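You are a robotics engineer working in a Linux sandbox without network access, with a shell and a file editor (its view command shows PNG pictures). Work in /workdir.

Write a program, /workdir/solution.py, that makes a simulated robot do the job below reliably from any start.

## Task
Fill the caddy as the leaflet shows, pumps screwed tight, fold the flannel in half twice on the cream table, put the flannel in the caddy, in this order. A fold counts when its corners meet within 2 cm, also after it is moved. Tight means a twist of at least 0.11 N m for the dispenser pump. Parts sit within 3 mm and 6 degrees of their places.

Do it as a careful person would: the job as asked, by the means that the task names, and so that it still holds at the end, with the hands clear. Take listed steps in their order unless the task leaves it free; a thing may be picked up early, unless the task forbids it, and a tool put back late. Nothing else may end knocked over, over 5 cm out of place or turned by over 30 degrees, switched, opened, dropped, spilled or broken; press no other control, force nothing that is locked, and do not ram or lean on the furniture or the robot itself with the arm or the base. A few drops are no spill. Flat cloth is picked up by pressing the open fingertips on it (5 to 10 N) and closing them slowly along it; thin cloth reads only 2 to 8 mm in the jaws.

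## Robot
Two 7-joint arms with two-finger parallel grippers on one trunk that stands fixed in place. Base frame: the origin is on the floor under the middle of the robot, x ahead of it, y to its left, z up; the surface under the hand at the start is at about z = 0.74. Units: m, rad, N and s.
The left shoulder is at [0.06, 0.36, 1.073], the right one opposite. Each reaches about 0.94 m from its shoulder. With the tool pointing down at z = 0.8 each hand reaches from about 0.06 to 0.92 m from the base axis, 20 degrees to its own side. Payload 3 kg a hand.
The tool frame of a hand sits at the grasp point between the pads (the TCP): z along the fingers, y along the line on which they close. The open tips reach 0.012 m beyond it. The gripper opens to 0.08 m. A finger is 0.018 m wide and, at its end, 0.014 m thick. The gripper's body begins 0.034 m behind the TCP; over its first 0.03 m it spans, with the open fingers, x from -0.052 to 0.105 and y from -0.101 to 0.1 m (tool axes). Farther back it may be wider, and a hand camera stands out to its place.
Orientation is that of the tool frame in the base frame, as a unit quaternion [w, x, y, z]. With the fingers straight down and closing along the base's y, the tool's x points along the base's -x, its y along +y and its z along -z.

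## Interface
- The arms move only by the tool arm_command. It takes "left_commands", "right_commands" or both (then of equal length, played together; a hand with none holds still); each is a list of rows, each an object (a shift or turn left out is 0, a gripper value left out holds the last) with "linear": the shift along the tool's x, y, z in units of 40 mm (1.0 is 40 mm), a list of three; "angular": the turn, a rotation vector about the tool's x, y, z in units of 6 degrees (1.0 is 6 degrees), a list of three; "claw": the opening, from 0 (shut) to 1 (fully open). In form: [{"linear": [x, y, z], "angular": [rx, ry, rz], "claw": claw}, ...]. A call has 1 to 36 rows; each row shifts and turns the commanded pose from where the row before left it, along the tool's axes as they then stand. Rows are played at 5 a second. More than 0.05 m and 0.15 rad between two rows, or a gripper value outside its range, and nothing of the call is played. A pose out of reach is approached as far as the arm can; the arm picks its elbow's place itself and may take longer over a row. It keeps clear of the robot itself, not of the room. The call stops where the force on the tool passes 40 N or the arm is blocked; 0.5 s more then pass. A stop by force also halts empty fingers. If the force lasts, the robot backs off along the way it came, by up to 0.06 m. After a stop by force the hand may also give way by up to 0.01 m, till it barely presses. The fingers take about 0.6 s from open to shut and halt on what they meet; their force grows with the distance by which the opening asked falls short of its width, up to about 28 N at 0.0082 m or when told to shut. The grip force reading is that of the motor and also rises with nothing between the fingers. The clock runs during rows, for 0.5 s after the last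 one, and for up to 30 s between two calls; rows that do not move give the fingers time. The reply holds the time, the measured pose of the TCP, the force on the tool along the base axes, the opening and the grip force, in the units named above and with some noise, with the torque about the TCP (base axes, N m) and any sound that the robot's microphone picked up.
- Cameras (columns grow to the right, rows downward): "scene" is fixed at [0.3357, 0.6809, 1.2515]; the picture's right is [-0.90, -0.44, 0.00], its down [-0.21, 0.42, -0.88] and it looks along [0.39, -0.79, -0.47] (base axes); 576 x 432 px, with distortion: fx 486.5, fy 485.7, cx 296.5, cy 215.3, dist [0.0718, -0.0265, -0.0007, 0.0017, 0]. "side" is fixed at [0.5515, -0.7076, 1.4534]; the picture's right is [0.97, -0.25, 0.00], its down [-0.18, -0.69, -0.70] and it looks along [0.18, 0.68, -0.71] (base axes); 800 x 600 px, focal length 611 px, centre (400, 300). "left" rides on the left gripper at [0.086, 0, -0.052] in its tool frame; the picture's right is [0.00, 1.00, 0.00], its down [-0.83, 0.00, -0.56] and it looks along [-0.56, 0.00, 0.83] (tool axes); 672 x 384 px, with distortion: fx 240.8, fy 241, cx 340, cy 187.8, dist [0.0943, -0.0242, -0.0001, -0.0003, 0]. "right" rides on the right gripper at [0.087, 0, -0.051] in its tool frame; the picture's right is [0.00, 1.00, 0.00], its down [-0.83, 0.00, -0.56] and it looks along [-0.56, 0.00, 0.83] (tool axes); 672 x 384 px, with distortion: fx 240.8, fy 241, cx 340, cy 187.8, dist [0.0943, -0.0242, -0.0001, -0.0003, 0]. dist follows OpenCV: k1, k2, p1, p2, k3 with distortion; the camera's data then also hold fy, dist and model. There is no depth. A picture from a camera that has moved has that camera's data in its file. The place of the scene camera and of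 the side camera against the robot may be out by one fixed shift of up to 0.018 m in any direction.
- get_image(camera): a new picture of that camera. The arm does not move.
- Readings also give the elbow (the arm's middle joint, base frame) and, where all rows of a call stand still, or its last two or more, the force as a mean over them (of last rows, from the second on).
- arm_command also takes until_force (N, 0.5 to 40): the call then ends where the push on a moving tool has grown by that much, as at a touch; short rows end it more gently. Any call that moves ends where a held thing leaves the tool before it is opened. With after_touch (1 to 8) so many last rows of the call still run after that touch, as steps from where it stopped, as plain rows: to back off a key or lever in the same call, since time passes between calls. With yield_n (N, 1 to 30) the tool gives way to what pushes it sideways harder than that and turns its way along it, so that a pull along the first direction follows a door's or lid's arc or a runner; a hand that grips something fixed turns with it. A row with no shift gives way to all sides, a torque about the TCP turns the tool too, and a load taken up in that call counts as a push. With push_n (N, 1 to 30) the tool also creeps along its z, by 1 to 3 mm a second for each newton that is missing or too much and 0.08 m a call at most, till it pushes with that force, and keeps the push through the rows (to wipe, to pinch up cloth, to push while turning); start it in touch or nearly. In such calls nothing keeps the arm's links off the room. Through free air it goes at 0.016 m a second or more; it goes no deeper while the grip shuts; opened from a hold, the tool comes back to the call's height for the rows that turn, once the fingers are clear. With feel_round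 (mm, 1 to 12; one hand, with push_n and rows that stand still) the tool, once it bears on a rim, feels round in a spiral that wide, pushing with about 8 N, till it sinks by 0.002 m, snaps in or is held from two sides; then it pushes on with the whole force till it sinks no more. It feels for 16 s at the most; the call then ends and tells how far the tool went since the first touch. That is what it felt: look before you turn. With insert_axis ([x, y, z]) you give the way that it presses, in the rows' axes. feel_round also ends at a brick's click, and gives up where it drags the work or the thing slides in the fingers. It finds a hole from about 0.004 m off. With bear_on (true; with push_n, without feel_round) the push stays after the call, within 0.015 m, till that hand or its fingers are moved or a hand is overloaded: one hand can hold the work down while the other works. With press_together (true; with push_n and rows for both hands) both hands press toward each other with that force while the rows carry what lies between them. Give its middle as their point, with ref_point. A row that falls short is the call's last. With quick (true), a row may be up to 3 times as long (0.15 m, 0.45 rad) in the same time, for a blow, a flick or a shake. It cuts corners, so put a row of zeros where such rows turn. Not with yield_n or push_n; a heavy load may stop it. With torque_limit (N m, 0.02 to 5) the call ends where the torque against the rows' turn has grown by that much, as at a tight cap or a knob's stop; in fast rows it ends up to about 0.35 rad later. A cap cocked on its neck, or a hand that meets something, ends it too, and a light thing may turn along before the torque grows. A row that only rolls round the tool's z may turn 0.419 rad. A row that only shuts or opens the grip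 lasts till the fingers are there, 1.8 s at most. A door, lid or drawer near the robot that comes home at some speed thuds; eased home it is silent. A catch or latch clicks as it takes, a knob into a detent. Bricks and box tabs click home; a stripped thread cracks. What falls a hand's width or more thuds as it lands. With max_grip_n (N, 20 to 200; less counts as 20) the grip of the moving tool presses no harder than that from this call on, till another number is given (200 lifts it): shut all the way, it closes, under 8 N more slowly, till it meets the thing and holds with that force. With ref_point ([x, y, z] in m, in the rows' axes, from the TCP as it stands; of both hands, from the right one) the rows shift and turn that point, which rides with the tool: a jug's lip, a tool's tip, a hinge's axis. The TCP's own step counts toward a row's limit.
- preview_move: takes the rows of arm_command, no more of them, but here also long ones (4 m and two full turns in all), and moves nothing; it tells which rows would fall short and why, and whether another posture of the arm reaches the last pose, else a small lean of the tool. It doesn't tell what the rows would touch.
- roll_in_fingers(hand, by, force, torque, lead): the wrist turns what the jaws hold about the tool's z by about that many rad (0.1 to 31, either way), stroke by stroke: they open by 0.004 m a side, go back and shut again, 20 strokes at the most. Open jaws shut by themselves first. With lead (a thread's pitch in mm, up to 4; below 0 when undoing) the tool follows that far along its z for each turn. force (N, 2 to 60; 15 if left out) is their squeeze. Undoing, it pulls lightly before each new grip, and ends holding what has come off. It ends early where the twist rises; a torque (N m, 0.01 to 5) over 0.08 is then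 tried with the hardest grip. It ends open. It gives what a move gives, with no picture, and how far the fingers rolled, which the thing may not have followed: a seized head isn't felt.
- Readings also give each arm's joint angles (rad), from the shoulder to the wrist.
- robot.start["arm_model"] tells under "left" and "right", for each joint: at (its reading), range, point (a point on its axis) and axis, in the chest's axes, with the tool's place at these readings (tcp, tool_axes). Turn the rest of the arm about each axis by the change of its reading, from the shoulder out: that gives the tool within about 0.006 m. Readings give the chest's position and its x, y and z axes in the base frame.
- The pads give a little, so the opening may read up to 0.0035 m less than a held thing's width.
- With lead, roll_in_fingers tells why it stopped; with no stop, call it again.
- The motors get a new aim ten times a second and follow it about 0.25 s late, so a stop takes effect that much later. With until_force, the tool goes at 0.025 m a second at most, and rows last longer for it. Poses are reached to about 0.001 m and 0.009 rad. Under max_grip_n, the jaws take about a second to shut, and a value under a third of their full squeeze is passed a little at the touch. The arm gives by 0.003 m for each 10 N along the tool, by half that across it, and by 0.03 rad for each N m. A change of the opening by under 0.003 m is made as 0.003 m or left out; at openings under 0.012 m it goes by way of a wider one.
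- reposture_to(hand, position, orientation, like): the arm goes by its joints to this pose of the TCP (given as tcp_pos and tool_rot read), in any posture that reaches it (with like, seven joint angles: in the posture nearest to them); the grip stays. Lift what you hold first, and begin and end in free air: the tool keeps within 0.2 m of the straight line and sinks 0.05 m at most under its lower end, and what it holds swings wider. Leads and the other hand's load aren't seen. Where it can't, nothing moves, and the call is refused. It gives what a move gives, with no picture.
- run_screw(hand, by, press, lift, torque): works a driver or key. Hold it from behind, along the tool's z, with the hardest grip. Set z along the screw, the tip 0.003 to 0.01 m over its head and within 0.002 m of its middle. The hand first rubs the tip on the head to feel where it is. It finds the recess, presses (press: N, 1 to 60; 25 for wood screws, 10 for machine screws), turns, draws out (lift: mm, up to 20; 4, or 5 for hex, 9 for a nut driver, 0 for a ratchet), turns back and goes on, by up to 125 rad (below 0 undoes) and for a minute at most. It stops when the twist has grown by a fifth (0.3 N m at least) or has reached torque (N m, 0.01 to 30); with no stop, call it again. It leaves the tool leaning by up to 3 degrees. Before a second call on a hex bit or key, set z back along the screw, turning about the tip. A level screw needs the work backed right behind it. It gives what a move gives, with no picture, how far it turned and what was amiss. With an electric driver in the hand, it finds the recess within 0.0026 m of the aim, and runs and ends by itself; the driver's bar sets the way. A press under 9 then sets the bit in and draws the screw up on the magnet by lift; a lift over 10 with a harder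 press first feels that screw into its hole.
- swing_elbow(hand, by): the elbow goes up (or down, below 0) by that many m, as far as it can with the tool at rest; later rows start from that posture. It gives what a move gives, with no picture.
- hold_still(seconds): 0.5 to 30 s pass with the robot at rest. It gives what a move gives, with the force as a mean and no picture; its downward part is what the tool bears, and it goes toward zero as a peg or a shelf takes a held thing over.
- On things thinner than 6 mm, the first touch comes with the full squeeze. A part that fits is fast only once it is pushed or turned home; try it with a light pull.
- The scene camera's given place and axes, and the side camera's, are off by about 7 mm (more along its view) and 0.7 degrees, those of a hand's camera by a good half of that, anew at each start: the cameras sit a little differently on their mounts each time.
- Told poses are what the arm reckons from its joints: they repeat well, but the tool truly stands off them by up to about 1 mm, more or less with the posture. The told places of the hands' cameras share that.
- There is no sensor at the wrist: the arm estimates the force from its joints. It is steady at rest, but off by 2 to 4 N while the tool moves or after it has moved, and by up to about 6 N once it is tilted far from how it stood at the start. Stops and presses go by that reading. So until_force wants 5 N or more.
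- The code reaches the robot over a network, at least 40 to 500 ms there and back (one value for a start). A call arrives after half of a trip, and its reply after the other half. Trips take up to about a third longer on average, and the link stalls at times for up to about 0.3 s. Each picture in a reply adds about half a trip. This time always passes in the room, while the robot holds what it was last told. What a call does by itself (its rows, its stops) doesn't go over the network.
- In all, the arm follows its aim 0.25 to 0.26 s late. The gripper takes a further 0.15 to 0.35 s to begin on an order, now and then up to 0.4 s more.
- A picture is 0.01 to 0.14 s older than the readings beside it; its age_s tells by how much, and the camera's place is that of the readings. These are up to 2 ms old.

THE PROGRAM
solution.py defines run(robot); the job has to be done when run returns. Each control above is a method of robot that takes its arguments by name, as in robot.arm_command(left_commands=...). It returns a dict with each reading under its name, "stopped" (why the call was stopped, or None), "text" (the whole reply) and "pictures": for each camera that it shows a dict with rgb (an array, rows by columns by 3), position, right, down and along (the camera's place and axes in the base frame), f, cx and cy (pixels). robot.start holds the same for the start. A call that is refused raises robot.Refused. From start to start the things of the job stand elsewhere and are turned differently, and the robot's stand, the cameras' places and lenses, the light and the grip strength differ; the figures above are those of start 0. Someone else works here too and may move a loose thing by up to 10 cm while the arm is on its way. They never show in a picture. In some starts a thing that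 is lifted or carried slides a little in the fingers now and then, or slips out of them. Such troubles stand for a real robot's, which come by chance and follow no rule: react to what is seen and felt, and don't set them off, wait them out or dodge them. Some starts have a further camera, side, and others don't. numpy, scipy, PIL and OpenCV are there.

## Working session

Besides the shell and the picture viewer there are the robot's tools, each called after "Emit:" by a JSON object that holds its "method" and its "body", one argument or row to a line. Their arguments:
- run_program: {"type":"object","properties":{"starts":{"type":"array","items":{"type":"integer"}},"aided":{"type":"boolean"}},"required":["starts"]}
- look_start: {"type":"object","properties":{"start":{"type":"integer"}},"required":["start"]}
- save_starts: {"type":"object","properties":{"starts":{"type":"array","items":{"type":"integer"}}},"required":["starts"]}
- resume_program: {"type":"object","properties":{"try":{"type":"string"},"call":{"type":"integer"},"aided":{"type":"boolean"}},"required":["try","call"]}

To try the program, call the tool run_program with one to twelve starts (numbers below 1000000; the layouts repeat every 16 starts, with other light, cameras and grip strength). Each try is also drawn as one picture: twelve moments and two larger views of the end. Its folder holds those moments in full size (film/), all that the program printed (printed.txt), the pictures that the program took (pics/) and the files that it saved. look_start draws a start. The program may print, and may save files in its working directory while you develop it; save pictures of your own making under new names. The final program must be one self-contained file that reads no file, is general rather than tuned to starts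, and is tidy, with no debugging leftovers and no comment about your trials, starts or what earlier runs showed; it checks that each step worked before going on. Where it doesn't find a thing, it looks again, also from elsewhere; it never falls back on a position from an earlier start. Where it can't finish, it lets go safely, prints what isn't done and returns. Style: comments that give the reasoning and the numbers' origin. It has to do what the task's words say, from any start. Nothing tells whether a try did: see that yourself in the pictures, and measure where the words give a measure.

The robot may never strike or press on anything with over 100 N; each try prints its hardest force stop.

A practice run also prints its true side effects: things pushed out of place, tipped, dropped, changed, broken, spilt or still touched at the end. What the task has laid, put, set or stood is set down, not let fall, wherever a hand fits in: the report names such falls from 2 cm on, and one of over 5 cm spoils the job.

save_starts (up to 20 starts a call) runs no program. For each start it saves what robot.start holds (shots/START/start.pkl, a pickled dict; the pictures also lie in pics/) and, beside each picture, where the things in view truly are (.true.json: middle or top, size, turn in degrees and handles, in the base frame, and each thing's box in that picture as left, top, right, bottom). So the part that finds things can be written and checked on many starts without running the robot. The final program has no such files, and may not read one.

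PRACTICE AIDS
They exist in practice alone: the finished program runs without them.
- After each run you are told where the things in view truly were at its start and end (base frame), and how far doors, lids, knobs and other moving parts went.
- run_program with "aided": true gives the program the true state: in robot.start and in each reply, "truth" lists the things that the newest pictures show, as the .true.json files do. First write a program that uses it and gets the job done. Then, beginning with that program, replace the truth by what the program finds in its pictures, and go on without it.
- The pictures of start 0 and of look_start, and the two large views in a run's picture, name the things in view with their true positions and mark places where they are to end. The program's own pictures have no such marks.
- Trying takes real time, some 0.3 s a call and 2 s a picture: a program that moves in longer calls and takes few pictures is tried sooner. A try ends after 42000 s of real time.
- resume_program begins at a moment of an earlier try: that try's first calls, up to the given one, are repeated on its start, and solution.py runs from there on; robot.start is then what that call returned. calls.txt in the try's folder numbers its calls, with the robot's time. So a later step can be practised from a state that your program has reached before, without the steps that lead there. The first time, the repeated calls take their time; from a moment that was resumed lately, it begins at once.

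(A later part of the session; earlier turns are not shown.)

Emit:
{"method": "run_program", "body": {
  "starts": [0,4,5,8,16,20,21,24,32,36,37,40],
  "aided": true
}}

```text
start 0: the program ran to its end; ended at 141 s after 78 calls; force stops 0; side effects: none; picture: runs/008_start0/film.png
truly, at the start (base frame, m): caddy middle [0.823, -0.261, 0.755], turned -95.0 degrees; hand wash bottle middle [0.597, -0.214, 0.789], turned -89.0 degrees; hand lotion bottle middle [0.65, -0.313, 0.789], turned -86.0 degrees; soap bar middle [0.634, -0.119, 0.771], turned -3.0 degrees; dispenser pump middle [0.641, -0.386, 0.805], turned -90.0 degrees; dispenser pump middle [0.641, -0.446, 0.805], turned -90.0 degrees; flannel middle [0.765, 0.273, 0.761], its own corners [[0.864, 0.297, 0.744], [0.808, 0.173, 0.743], [0.818, 0.22, 0.769], [0.692, 0.39, 0.743]], 31% lying open; cream table top [0.915, -0.02, 0.74], turned -90.0 degrees; caddy top [0.82, -0.292, 0.746], turned -95.0 degrees; pump holder middle [0.648, -0.416, 0.777], turned -90.0 degrees
truly, at the end (base frame, m): caddy middle [0.823, -0.261, 0.755], turned -95.0 degrees; hand wash bottle middle [0.597, -0.214, 0.789], turned -89.0 degrees; hand lotion bottle middle [0.65, -0.313, 0.789], turned -86.0 degrees; soap bar middle [0.634, -0.119, 0.771], turned -3.0 degrees; dispenser pump middle [0.641, -0.386, 0.805], turned -90.0 degrees; dispenser pump middle [0.641, -0.446, 0.805], turned -90.0 degrees; flannel middle [0.675, 0.029, 0.762], its own corners [[0.603, -0.054, 0.764], [0.608, -0.038, 0.787], [0.615, 0.03, 0.743], [0.636, -0.007, 0.743]], 22% lying open; cream table top [0.915, -0.02, 0.74], turned -90.0 degrees; caddy top [0.82, -0.292, 0.746], turned -95.0 degrees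; pump holder middle [0.648, -0.416, 0.777], turned -90.0 degrees
k 0 [241, 250, 251, 273] [9, 24] 40 85 1310 140.4

start 4: the program ran to its end; ended at 142 s after 90 calls; force stops 0; side effects: none; picture: runs/008_start4/film.png
truly, at the start (base frame, m): caddy middle [0.851, -0.329, 0.755], turned -92.0 degrees; hand wash bottle middle [0.633, -0.181, 0.789], turned -79.0 degrees; hand lotion bottle middle [0.636, -0.295, 0.789], turned -102.0 degrees; soap bar middle [0.705, -0.157, 0.771], turned 8.0 degrees; dispenser pump middle [0.639, -0.427, 0.805], turned -108.0 degrees; dispenser pump middle [0.62, -0.484, 0.805], turned -108.0 degrees; flannel middle [0.765, 0.273, 0.761], its own corners [[0.864, 0.296, 0.744], [0.808, 0.173, 0.743], [0.818, 0.22, 0.769], [0.692, 0.39, 0.743]], 31% lying open; cream table top [0.915, -0.02, 0.74], turned -90.0 degrees; caddy top [0.85, -0.36, 0.746], turned -92.0 degrees; pump holder middle [0.636, -0.457, 0.777], turned -108.0 degrees
truly, at the end (base frame, m): caddy middle [0.851, -0.329, 0.755], turned -92.0 degrees; hand wash bottle middle [0.633, -0.181, 0.789], turned -79.0 degrees; hand lotion bottle middle [0.636, -0.295, 0.789], turned -102.0 degrees; soap bar middle [0.705, -0.157, 0.771], turned 8.0 degrees; dispenser pump middle [0.639, -0.427, 0.805], turned -108.0 degrees; dispenser pump middle [0.62, -0.484, 0.805], turned -108.0 degrees; flannel middle [0.67, 0.012, 0.759], its own corners [[0.627, -0.056, 0.775], [0.614, -0.038, 0.781], [0.604, -0.065, 0.765], [0.641, -0.027, 0.757]], 26% lying open; cream table top [0.915, -0.02, 0.74], turned -90.0 degrees; caddy top [0.85, -0.36, 0.746], turned -92.0 degrees; pump holder middle [0.636, -0.457, 0.777], turned -108.0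 degrees
k 1 [241, 252, 272, 276] [15, 55] 56 53 1297 141.9

start 5: the program ran to its end; ended at 150 s after 73 calls; force stops 0; side effects: none; picture: runs/008_start5/film.png
truly, at the start (base frame, m): caddy middle [0.816, -0.211, 0.755], turned -87.0 degrees; hand wash bottle middle [0.613, -0.192, 0.789], turned -92.0 degrees; hand lotion bottle middle [0.647, -0.305, 0.789], turned -75.0 degrees; soap bar middle [0.597, -0.13, 0.771], turned 3.0 degrees; dispenser pump middle [0.677, -0.401, 0.805], turned -122.0 degrees; dispenser pump middle [0.645, -0.451, 0.805], turned -122.0 degrees; flannel middle [0.765, 0.273, 0.761], its own corners [[0.864, 0.296, 0.744], [0.808, 0.173, 0.743], [0.818, 0.22, 0.769], [0.692, 0.39, 0.743]], 31% lying open; cream table top [0.915, -0.02, 0.74], turned -90.0 degrees; caddy top [0.818, -0.242, 0.746], turned -87.0 degrees; pump holder middle [0.667, -0.43, 0.777], turned -122.0 degrees
truly, at the end (base frame, m): caddy middle [0.816, -0.211, 0.755], turned -87.0 degrees; hand wash bottle middle [0.613, -0.192, 0.789], turned -92.0 degrees; hand lotion bottle middle [0.647, -0.305, 0.789], turned -75.0 degrees; soap bar middle [0.597, -0.13, 0.771], turned 3.0 degrees; dispenser pump middle [0.677, -0.401, 0.805], turned -122.0 degrees; dispenser pump middle [0.645, -0.451, 0.805], turned -122.0 degrees; flannel middle [0.729, 0.103, 0.746], its own corners [[0.715, 0.244, 0.743], [0.889, 0.205, 0.749], [0.804, -0.061, 0.743], [0.625, -0.015, 0.743]], 81% lying open; cream table top [0.915, -0.02, 0.74], turned -90.0 degrees; caddy top [0.818, -0.242, 0.746], turned -87.0 degrees; pump holder middle [0.667, -0.43, 0.777], turned -122.0 degrees
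k 2 [213, 224, 270, 280] EXC no pinch
1223 149.4

start 8: the program ran to its end; ended at 154 s after 80 calls; force stops 2, the hardest at 40 N; side effects: none; picture: runs/008_start8/film.png
truly, at the start (base frame, m): caddy middle [0.852, -0.306, 0.755], turned -106.0 degrees; hand wash bottle middle [0.65, -0.189, 0.789], turned -106.0 degrees; hand lotion bottle middle [0.673, -0.277, 0.789], turned -104.0 degrees; soap bar middle [0.721, -0.101, 0.771], turned 0.0 degrees; dispenser pump middle [0.655, -0.45, 0.805], turned -90.0 degrees; dispenser pump middle [0.655, -0.51, 0.805], turned -90.0 degrees; flannel middle [0.765, 0.273, 0.761], its own corners [[0.864, 0.296, 0.744], [0.808, 0.173, 0.743], [0.818, 0.22, 0.769], [0.692, 0.39, 0.743]], 31% lying open; cream table top [0.915, -0.02, 0.74], turned -90.0 degrees; caddy top [0.843, -0.336, 0.746], turned -106.0 degrees; pump holder middle [0.662, -0.48, 0.777], turned -90.0 degrees
truly, at the end (base frame, m): caddy middle [0.852, -0.306, 0.755], turned -106.0 degrees; hand wash bottle middle [0.65, -0.189, 0.789], turned -106.0 degrees; hand lotion bottle middle [0.673, -0.277, 0.789], turned -104.0 degrees; soap bar middle [0.726, -0.135, 0.752], turned -2.0 degrees; dispenser pump middle [0.655, -0.45, 0.805], turned -90.0 degrees; dispenser pump middle [0.655, -0.51, 0.805], turned -90.0 degrees; flannel middle [0.686, 0.028, 0.753], its own corners [[0.634, -0.066, 0.743], [0.625, -0.053, 0.756], [0.623, -0.02, 0.743], [0.625, -0.017, 0.749]], 30% lying open; cream table top [0.915, -0.02, 0.74], turned -90.0 degrees; caddy top [0.843, -0.336, 0.746], turned -106.0 degrees; pump holder middle [0.662, -0.48, 0.777], turned -90.0 degrees
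k 3 [237, 262, 267, 270] [6, 7] 50 50 1212 153.5

start 16: the program crashed; ended at 0 s after 0 calls; force stops 0; side effects: none; picture: runs/008_start16/film.png
truly, at the start (base frame, m): caddy middle [0.823, -0.261, 0.755], turned -95.0 degrees; hand wash bottle middle [0.597, -0.214, 0.789], turned -89.0 degrees; hand lotion bottle middle [0.65, -0.313, 0.789], turned -86.0 degrees; soap bar middle [0.634, -0.119, 0.771], turned -3.0 degrees; dispenser pump middle [0.64, -0.386, 0.805], turned -90.0 degrees; dispenser pump middle [0.641, -0.446, 0.805], turned -90.0 degrees; flannel middle [0.765, 0.273, 0.761], its own corners [[0.864, 0.296, 0.744], [0.808, 0.173, 0.743], [0.818, 0.22, 0.769], [0.692, 0.39, 0.743]], 31% lying open; cream table top [0.915, -0.02, 0.74], turned -90.0 degrees; caddy top [0.82, -0.292, 0.746], turned -95.0 degrees; pump holder middle [0.648, -0.416, 0.777], turned -90.0 degrees
truly, at the end (base frame, m): caddy middle [0.823, -0.261, 0.755], turned -95.0 degrees; hand wash bottle middle [0.597, -0.214, 0.789], turned -89.0 degrees; hand lotion bottle middle [0.65, -0.313, 0.789], turned -86.0 degrees; soap bar middle [0.634, -0.119, 0.771], turned -3.0 degrees; dispenser pump middle [0.64, -0.386, 0.805], turned -90.0 degrees; dispenser pump middle [0.641, -0.446, 0.805], turned -90.0 degrees; flannel middle [0.765, 0.273, 0.761], its own corners [[0.864, 0.296, 0.744], [0.808, 0.173, 0.743], [0.818, 0.22, 0.769], [0.692, 0.39, 0.743]], 31% lying open; cream table top [0.915, -0.02, 0.74], turned -90.0 degrees; caddy top [0.82, -0.292, 0.746], turned -95.0 degrees; pump holder middle [0.648, -0.416, 0.777], turned -90.0 degrees
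Traceback (most recent call last):
  File "solution.py", line 629, in run
    S=Spy(robot); A=Arms(S); lay=LAYOUT_X.index(robot.start['left_tcp_pos'][0]); t0=time.time()
                                 ~~~~~~~~~~~~~~^^^^^^^^^^^^^^^^^^^^^^^^^^^^^^^^
ValueError: 0.5232 is not in list

start 20: the program crashed; ended at 0 s after 0 calls; force stops 0; side effects: none; picture: runs/008_start20/film.png
truly, at the start (base frame, m): caddy middle [0.851, -0.329, 0.755], turned -92.0 degrees; hand wash bottle middle [0.633, -0.181, 0.789], turned -79.0 degrees; hand lotion bottle middle [0.636, -0.295, 0.789], turned -102.0 degrees; soap bar middle [0.705, -0.157, 0.771], turned 8.0 degrees; dispenser pump middle [0.639, -0.427, 0.805], turned -108.0 degrees; dispenser pump middle [0.62, -0.484, 0.805], turned -108.0 degrees; flannel middle [0.765, 0.273, 0.761], its own corners [[0.864, 0.296, 0.744], [0.808, 0.173, 0.743], [0.818, 0.22, 0.769], [0.692, 0.39, 0.743]], 31% lying open; cream table top [0.915, -0.02, 0.74], turned -90.0 degrees; caddy top [0.85, -0.36, 0.746], turned -92.0 degrees; pump holder middle [0.636, -0.457, 0.777], turned -108.0 degrees
truly, at the end (base frame, m): caddy middle [0.851, -0.329, 0.755], turned -92.0 degrees; hand wash bottle middle [0.633, -0.181, 0.789], turned -79.0 degrees; hand lotion bottle middle [0.636, -0.295, 0.789], turned -102.0 degrees; soap bar middle [0.705, -0.157, 0.771], turned 8.0 degrees; dispenser pump middle [0.639, -0.427, 0.805], turned -108.0 degrees; dispenser pump middle [0.62, -0.484, 0.805], turned -108.0 degrees; flannel middle [0.765, 0.273, 0.761], its own corners [[0.864, 0.296, 0.744], [0.808, 0.173, 0.743], [0.818, 0.22, 0.769], [0.692, 0.39, 0.743]], 31% lying open; cream table top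 [0.915, -0.02, 0.74], turned -90.0 degrees; caddy top [0.85, -0.36, 0.746], turned -92.0 degrees; pump holder middle [0.636, -0.457, 0.777], turned -108.0 degrees
Traceback (most recent call last):
  File "solution.py", line 629, in run
    S=Spy(robot); A=Arms(S); lay=LAYOUT_X.index(robot.start['left_tcp_pos'][0]); t0=time.time()
                                 ~~~~~~~~~~~~~~^^^^^^^^^^^^^^^^^^^^^^^^^^^^^^^^
ValueError: 0.5034 is not in list

start 21: the program crashed; ended at 0 s after 0 calls; force stops 0; side effects: none; picture: runs/008_start21/film.png
truly, at the start (base frame, m): caddy middle [0.816, -0.211, 0.755], turned -87.0 degrees; hand wash bottle middle [0.613, -0.192, 0.789], turned -92.0 degrees; hand lotion bottle middle [0.647, -0.305, 0.789], turned -75.0 degrees; soap bar middle [0.597, -0.13, 0.771], turned 3.0 degrees; dispenser pump middle [0.677, -0.401, 0.805], turned -122.0 degrees; dispenser pump middle [0.645, -0.451, 0.805], turned -122.0 degrees; flannel middle [0.765, 0.273, 0.761], its own corners [[0.864, 0.296, 0.744], [0.808, 0.173, 0.743], [0.818, 0.22, 0.769], [0.692, 0.39, 0.743]], 31% lying open; cream table top [0.915, -0.02, 0.74], turned -90.0 degrees; caddy top [0.818, -0.242, 0.746], turned -87.0 degrees; pump holder middle [0.667, -0.43, 0.777], turned -122.0 degrees
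truly, at the end (base frame, m): caddy middle [0.816, -0.211, 0.755], turned -87.0 degrees; hand wash bottle middle [0.613, -0.192, 0.789], turned -92.0 degrees; hand lotion bottle middle [0.647, -0.305, 0.789], turned -75.0 degrees; soap bar middle [0.597, -0.13, 0.771], turned 3.0 degrees; dispenser pump middle [0.677, -0.401, 0.805], turned -122.0 degrees; dispenser pump middle [0.645, -0.451, 0.805], turned -122.0 degrees; flannel middle [0.765, 0.273, 0.761], its own corners [[0.864, 0.296, 0.744], [0.808, 0.173, 0.743], [0.818, 0.22, 0.769], [0.692, 0.39, 0.743]], 31% lying open; cream table top [0.915, -0.02, 0.74], turned -90.0 degrees; caddy top [0.818, -0.242, 0.746], turned -87.0 degrees; pump holder middle [0.667, -0.43, 0.777], turned -122.0 degrees
Traceback (most recent call last):
  File "solution.py", line 629, in run
    S=Spy(robot); A=Arms(S); lay=LAYOUT_X.index(robot.start['left_tcp_pos'][0]); t0=time.time()
                                 ~~~~~~~~~~~~~~^^^^^^^^^^^^^^^^^^^^^^^^^^^^^^^^
ValueError: 0.6395 is not in list

start 24: the program crashed; ended at 0 s after 0 calls; force stops 0; side effects: none; picture: runs/008_start24/film.png
truly, at the start (base frame, m): caddy middle [0.852, -0.306, 0.755], turned -106.0 degrees; hand wash bottle middle [0.65, -0.189, 0.789], turned -106.0 degrees; hand lotion bottle middle [0.673, -0.277, 0.789], turned -104.0 degrees; soap bar middle [0.721, -0.101, 0.771], turned 0.0 degrees; dispenser pump middle [0.655, -0.45, 0.805], turned -90.0 degrees; dispenser pump middle [0.655, -0.51, 0.805], turned -90.0 degrees; flannel middle [0.765, 0.273, 0.761], its own corners [[0.864, 0.296, 0.744], [0.808, 0.173, 0.743], [0.818, 0.22, 0.769], [0.692, 0.39, 0.743]], 31% lying open; cream table top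 [0.915, -0.02, 0.74], turned -90.0 degrees; caddy top [0.843, -0.336, 0.746], turned -106.0 degrees; pump holder middle [0.662, -0.48, 0.777], turned -90.0 degrees
truly, at the end (base frame, m): caddy middle [0.852, -0.306, 0.755], turned -106.0 degrees; hand wash bottle middle [0.65, -0.189, 0.789], turned -106.0 degrees; hand lotion bottle middle [0.673, -0.277, 0.789], turned -104.0 degrees; soap bar middle [0.721, -0.101, 0.771], turned 0.0 degrees; dispenser pump middle [0.655, -0.45, 0.805], turned -90.0 degrees; dispenser pump middle [0.655, -0.51, 0.805], turned -90.0 degrees; flannel middle [0.765, 0.273, 0.761], its own corners [[0.864, 0.296, 0.744], [0.808, 0.173, 0.743], [0.818, 0.22, 0.769], [0.692, 0.39, 0.743]], 31% lying open; cream table top [0.915, -0.02, 0.74], turned -90.0 degrees; caddy top [0.843, -0.336, 0.746], turned -106.0 degrees; pump holder middle [0.662, -0.48, 0.777], turned -90.0 degrees
Traceback (most recent call last):
  File "solution.py", line 629, in run
    S=Spy(robot); A=Arms(S); lay=LAYOUT_X.index(robot.start['left_tcp_pos'][0]); t0=time.time()
                                 ~~~~~~~~~~~~~~^^^^^^^^^^^^^^^^^^^^^^^^^^^^^^^^
ValueError: 0.5422 is not in list

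start 32: the program crashed; ended at 0 s after 0 calls; force stops 0; side effects: none; picture: runs/008_start32/film.png
truly, at the start (base frame, m): caddy middle [0.823, -0.261, 0.755], turned -95.0 degrees; hand wash bottle middle [0.597, -0.214, 0.789], turned -89.0 degrees; hand lotion bottle middle [0.65, -0.313, 0.789], turned -86.0 degrees; soap bar middle [0.634, -0.119, 0.771], turned -3.0 degrees; dispenser pump middle [0.64, -0.386, 0.805], turned -90.0 degrees; dispenser pump middle [0.641, -0.446, 0.805], turned -90.0 degrees; flannel middle [0.765, 0.273, 0.761], its own corners [[0.864, 0.296, 0.744], [0.808, 0.173, 0.743], [0.818, 0.22, 0.769], [0.692, 0.39, 0.743]], 31% lying open; cream table top [0.915, -0.02, 0.74], turned -90.0 degrees; caddy top [0.82, -0.292, 0.746], turned -95.0 degrees; pump holder middle [0.648, -0.416, 0.777], turned -90.0 degrees
truly, at the end (base frame, m): caddy middle [0.823, -0.261, 0.755], turned -95.0 degrees; hand wash bottle middle [0.597, -0.214, 0.789], turned -89.0 degrees; hand lotion bottle middle [0.65, -0.313, 0.789], turned -86.0 degrees; soap bar middle [0.634, -0.119, 0.771], turned -3.0 degrees; dispenser pump middle [0.64, -0.386, 0.805], turned -90.0 degrees; dispenser pump middle [0.641, -0.446, 0.805], turned -90.0 degrees; flannel middle [0.765, 0.273, 0.761], its own corners [[0.864, 0.296, 0.744], [0.808, 0.173, 0.743], [0.818, 0.22, 0.769], [0.692, 0.39, 0.743]], 31% lying open; cream table top [0.915, -0.02, 0.74], turned -90.0 degrees; caddy top [0.82, -0.292, 0.746], turned -95.0 degrees; pump holder middle [0.648, -0.416, 0.777], turned -90.0 degrees
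Traceback (most recent call last):
  File "solution.py", line 629, in run
    S=Spy(robot); A=Arms(S); lay=LAYOUT_X.index(robot.start['left_tcp_pos'][0]); t0=time.time()
                                 ~~~~~~~~~~~~~~^^^^^^^^^^^^^^^^^^^^^^^^^^^^^^^^
ValueError: 0.604 is not in list

start 36: the program crashed; ended at 0 s after 0 calls; force stops 0; side effects: none; picture: runs/008_start36/film.png
truly, at the start (base frame, m): caddy middle [0.851, -0.329, 0.755], turned -92.0 degrees; hand wash bottle middle [0.633, -0.181, 0.789], turned -79.0 degrees; hand lotion bottle middle [0.636, -0.295, 0.789], turned -102.0 degrees; soap bar middle [0.705, -0.157, 0.771], turned 8.0 degrees; dispenser pump middle [0.639, -0.427, 0.805], turned -108.0 degrees; dispenser pump middle [0.62, -0.484, 0.805], turned -108.0 degrees; flannel middle [0.765, 0.273, 0.761], its own corners [[0.864, 0.296, 0.744], [0.808, 0.173, 0.743], [0.818, 0.22, 0.769], [0.692, 0.39, 0.743]], 31% lying open; cream table top [0.915, -0.02, 0.74], turned -90.0 degrees; caddy top [0.85, -0.36, 0.746], turned -92.0 degrees; pump holder middle [0.636, -0.457, 0.777], turned -108.0 degrees
truly, at the end (base frame, m): caddy middle [0.851, -0.329, 0.755], turned -92.0 degrees; hand wash bottle middle [0.633, -0.181, 0.789], turned -79.0 degrees; hand lotion bottle middle [0.636, -0.295, 0.789], turned -102.0 degrees; soap bar middle [0.705, -0.157, 0.771], turned 8.0 degrees; dispenser pump middle [0.639, -0.427, 0.805], turned -108.0 degrees; dispenser pump middle [0.62, -0.484, 0.805], turned -108.0 degrees; flannel middle [0.765, 0.273, 0.761], its own corners [[0.864, 0.296, 0.744], [0.808, 0.173, 0.743], [0.818, 0.22, 0.769], [0.692, 0.39, 0.743]], 31% lying open; cream table top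 [0.915, -0.02, 0.74], turned -90.0 degrees; caddy top [0.85, -0.36, 0.746], turned -92.0 degrees; pump holder middle [0.636, -0.457, 0.777], turned -108.0 degrees
Traceback (most recent call last):
  File "solution.py", line 629, in run
    S=Spy(robot); A=Arms(S); lay=LAYOUT_X.index(robot.start['left_tcp_pos'][0]); t0=time.time()
                                 ~~~~~~~~~~~~~~^^^^^^^^^^^^^^^^^^^^^^^^^^^^^^^^
ValueError: 0.6409 is not in list

start 37: the program crashed; ended at 0 s after 0 calls; force stops 0; side effects: none; picture: runs/008_start37/film.png
truly, at the start (base frame, m): caddy middle [0.816, -0.211, 0.755], turned -87.0 degrees; hand wash bottle middle [0.613, -0.192, 0.789], turned -92.0 degrees; hand lotion bottle middle [0.647, -0.305, 0.789], turned -75.0 degrees; soap bar middle [0.597, -0.13, 0.771], turned 3.0 degrees; dispenser pump middle [0.677, -0.401, 0.805], turned -122.0 degrees; dispenser pump middle [0.645, -0.451, 0.805], turned -122.0 degrees; flannel middle [0.765, 0.273, 0.761], its own corners [[0.864, 0.296, 0.744], [0.808, 0.173, 0.743], [0.818, 0.22, 0.769], [0.692, 0.39, 0.743]], 31% lying open; cream table top [0.915, -0.02, 0.74], turned -90.0 degrees; caddy top [0.818, -0.242, 0.746], turned -87.0 degrees; pump holder middle [0.667, -0.43, 0.777], turned -122.0 degrees
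truly, at the end (base frame, m): caddy middle [0.816, -0.211, 0.755], turned -87.0 degrees; hand wash bottle middle [0.613, -0.192, 0.789], turned -92.0 degrees; hand lotion bottle middle [0.647, -0.305, 0.789], turned -75.0 degrees; soap bar middle [0.597, -0.13, 0.771], turned 3.0 degrees; dispenser pump middle [0.677, -0.401, 0.805], turned -122.0 degrees; dispenser pump middle [0.645, -0.451, 0.805], turned -122.0 degrees; flannel middle [0.765, 0.273, 0.761], its own corners [[0.864, 0.296, 0.744], [0.808, 0.173, 0.743], [0.818, 0.22, 0.769], [0.692, 0.39, 0.743]], 31% lying open; cream table top [0.915, -0.02, 0.74], turned -90.0 degrees; caddy top [0.818, -0.242, 0.746], turned -87.0 degrees; pump holder middle [0.667, -0.43, 0.777], turned -122.0 degrees
Traceback (most recent call last):
  File "solution.py", line 629, in run
    S=Spy(robot); A=Arms(S); lay=LAYOUT_X.index(robot.start['left_tcp_pos'][0]); t0=time.time()
                                 ~~~~~~~~~~~~~~^^^^^^^^^^^^^^^^^^^^^^^^^^^^^^^^
ValueError: 0.664 is not in list

start 40: the program crashed; ended at 0 s after 0 calls; force stops 0; side effects: none; picture: runs/008_start40/film.png
truly, at the start (base frame, m): caddy middle [0.852, -0.306, 0.755], turned -106.0 degrees; hand wash bottle middle [0.65, -0.189, 0.789], turned -106.0 degrees; hand lotion bottle middle [0.673, -0.277, 0.789], turned -104.0 degrees; soap bar middle [0.721, -0.101, 0.771], turned 0.0 degrees; dispenser pump middle [0.655, -0.45, 0.805], turned -90.0 degrees; dispenser pump middle [0.655, -0.51, 0.805], turned -90.0 degrees; flannel middle [0.765, 0.273, 0.761], its own corners [[0.864, 0.296, 0.744], [0.808, 0.173, 0.743], [0.818, 0.22, 0.769], [0.692, 0.39, 0.743]], 31% lying open; cream table top [0.915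, -0.02, 0.74], turned -90.0 degrees; caddy top [0.843, -0.336, 0.746], turned -106.0 degrees; pump holder middle [0.662, -0.48, 0.777], turned -90.0 degrees
truly, at the end (base frame, m): caddy middle [0.852, -0.306, 0.755], turned -106.0 degrees; hand wash bottle middle [0.65, -0.189, 0.789], turned -106.0 degrees; hand lotion bottle middle [0.673, -0.277, 0.789], turned -104.0 degrees; soap bar middle [0.721, -0.101, 0.771], turned 0.0 degrees; dispenser pump middle [0.655, -0.45, 0.805], turned -90.0 degrees; dispenser pump middle [0.655, -0.51, 0.805], turned -90.0 degrees; flannel middle [0.765, 0.273, 0.761], its own corners [[0.864, 0.296, 0.744], [0.808, 0.173, 0.743], [0.818, 0.22, 0.769], [0.692, 0.39, 0.743]], 31% lying open; cream table top [0.915, -0.02, 0.74], turned -90.0 degrees; caddy top [0.843, -0.336, 0.746], turned -106.0 degrees; pump holder middle [0.662, -0.48, 0.777], turned -90.0 degrees
Traceback (most recent call last):
  File "solution.py", line 629, in run
    S=Spy(robot); A=Arms(S); lay=LAYOUT_X.index(robot.start['left_tcp_pos'][0]); t0=time.time()
                                 ~~~~~~~~~~~~~~^^^^^^^^^^^^^^^^^^^^^^^^^^^^^^^^
ValueError: 0.6563 is not in list
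```

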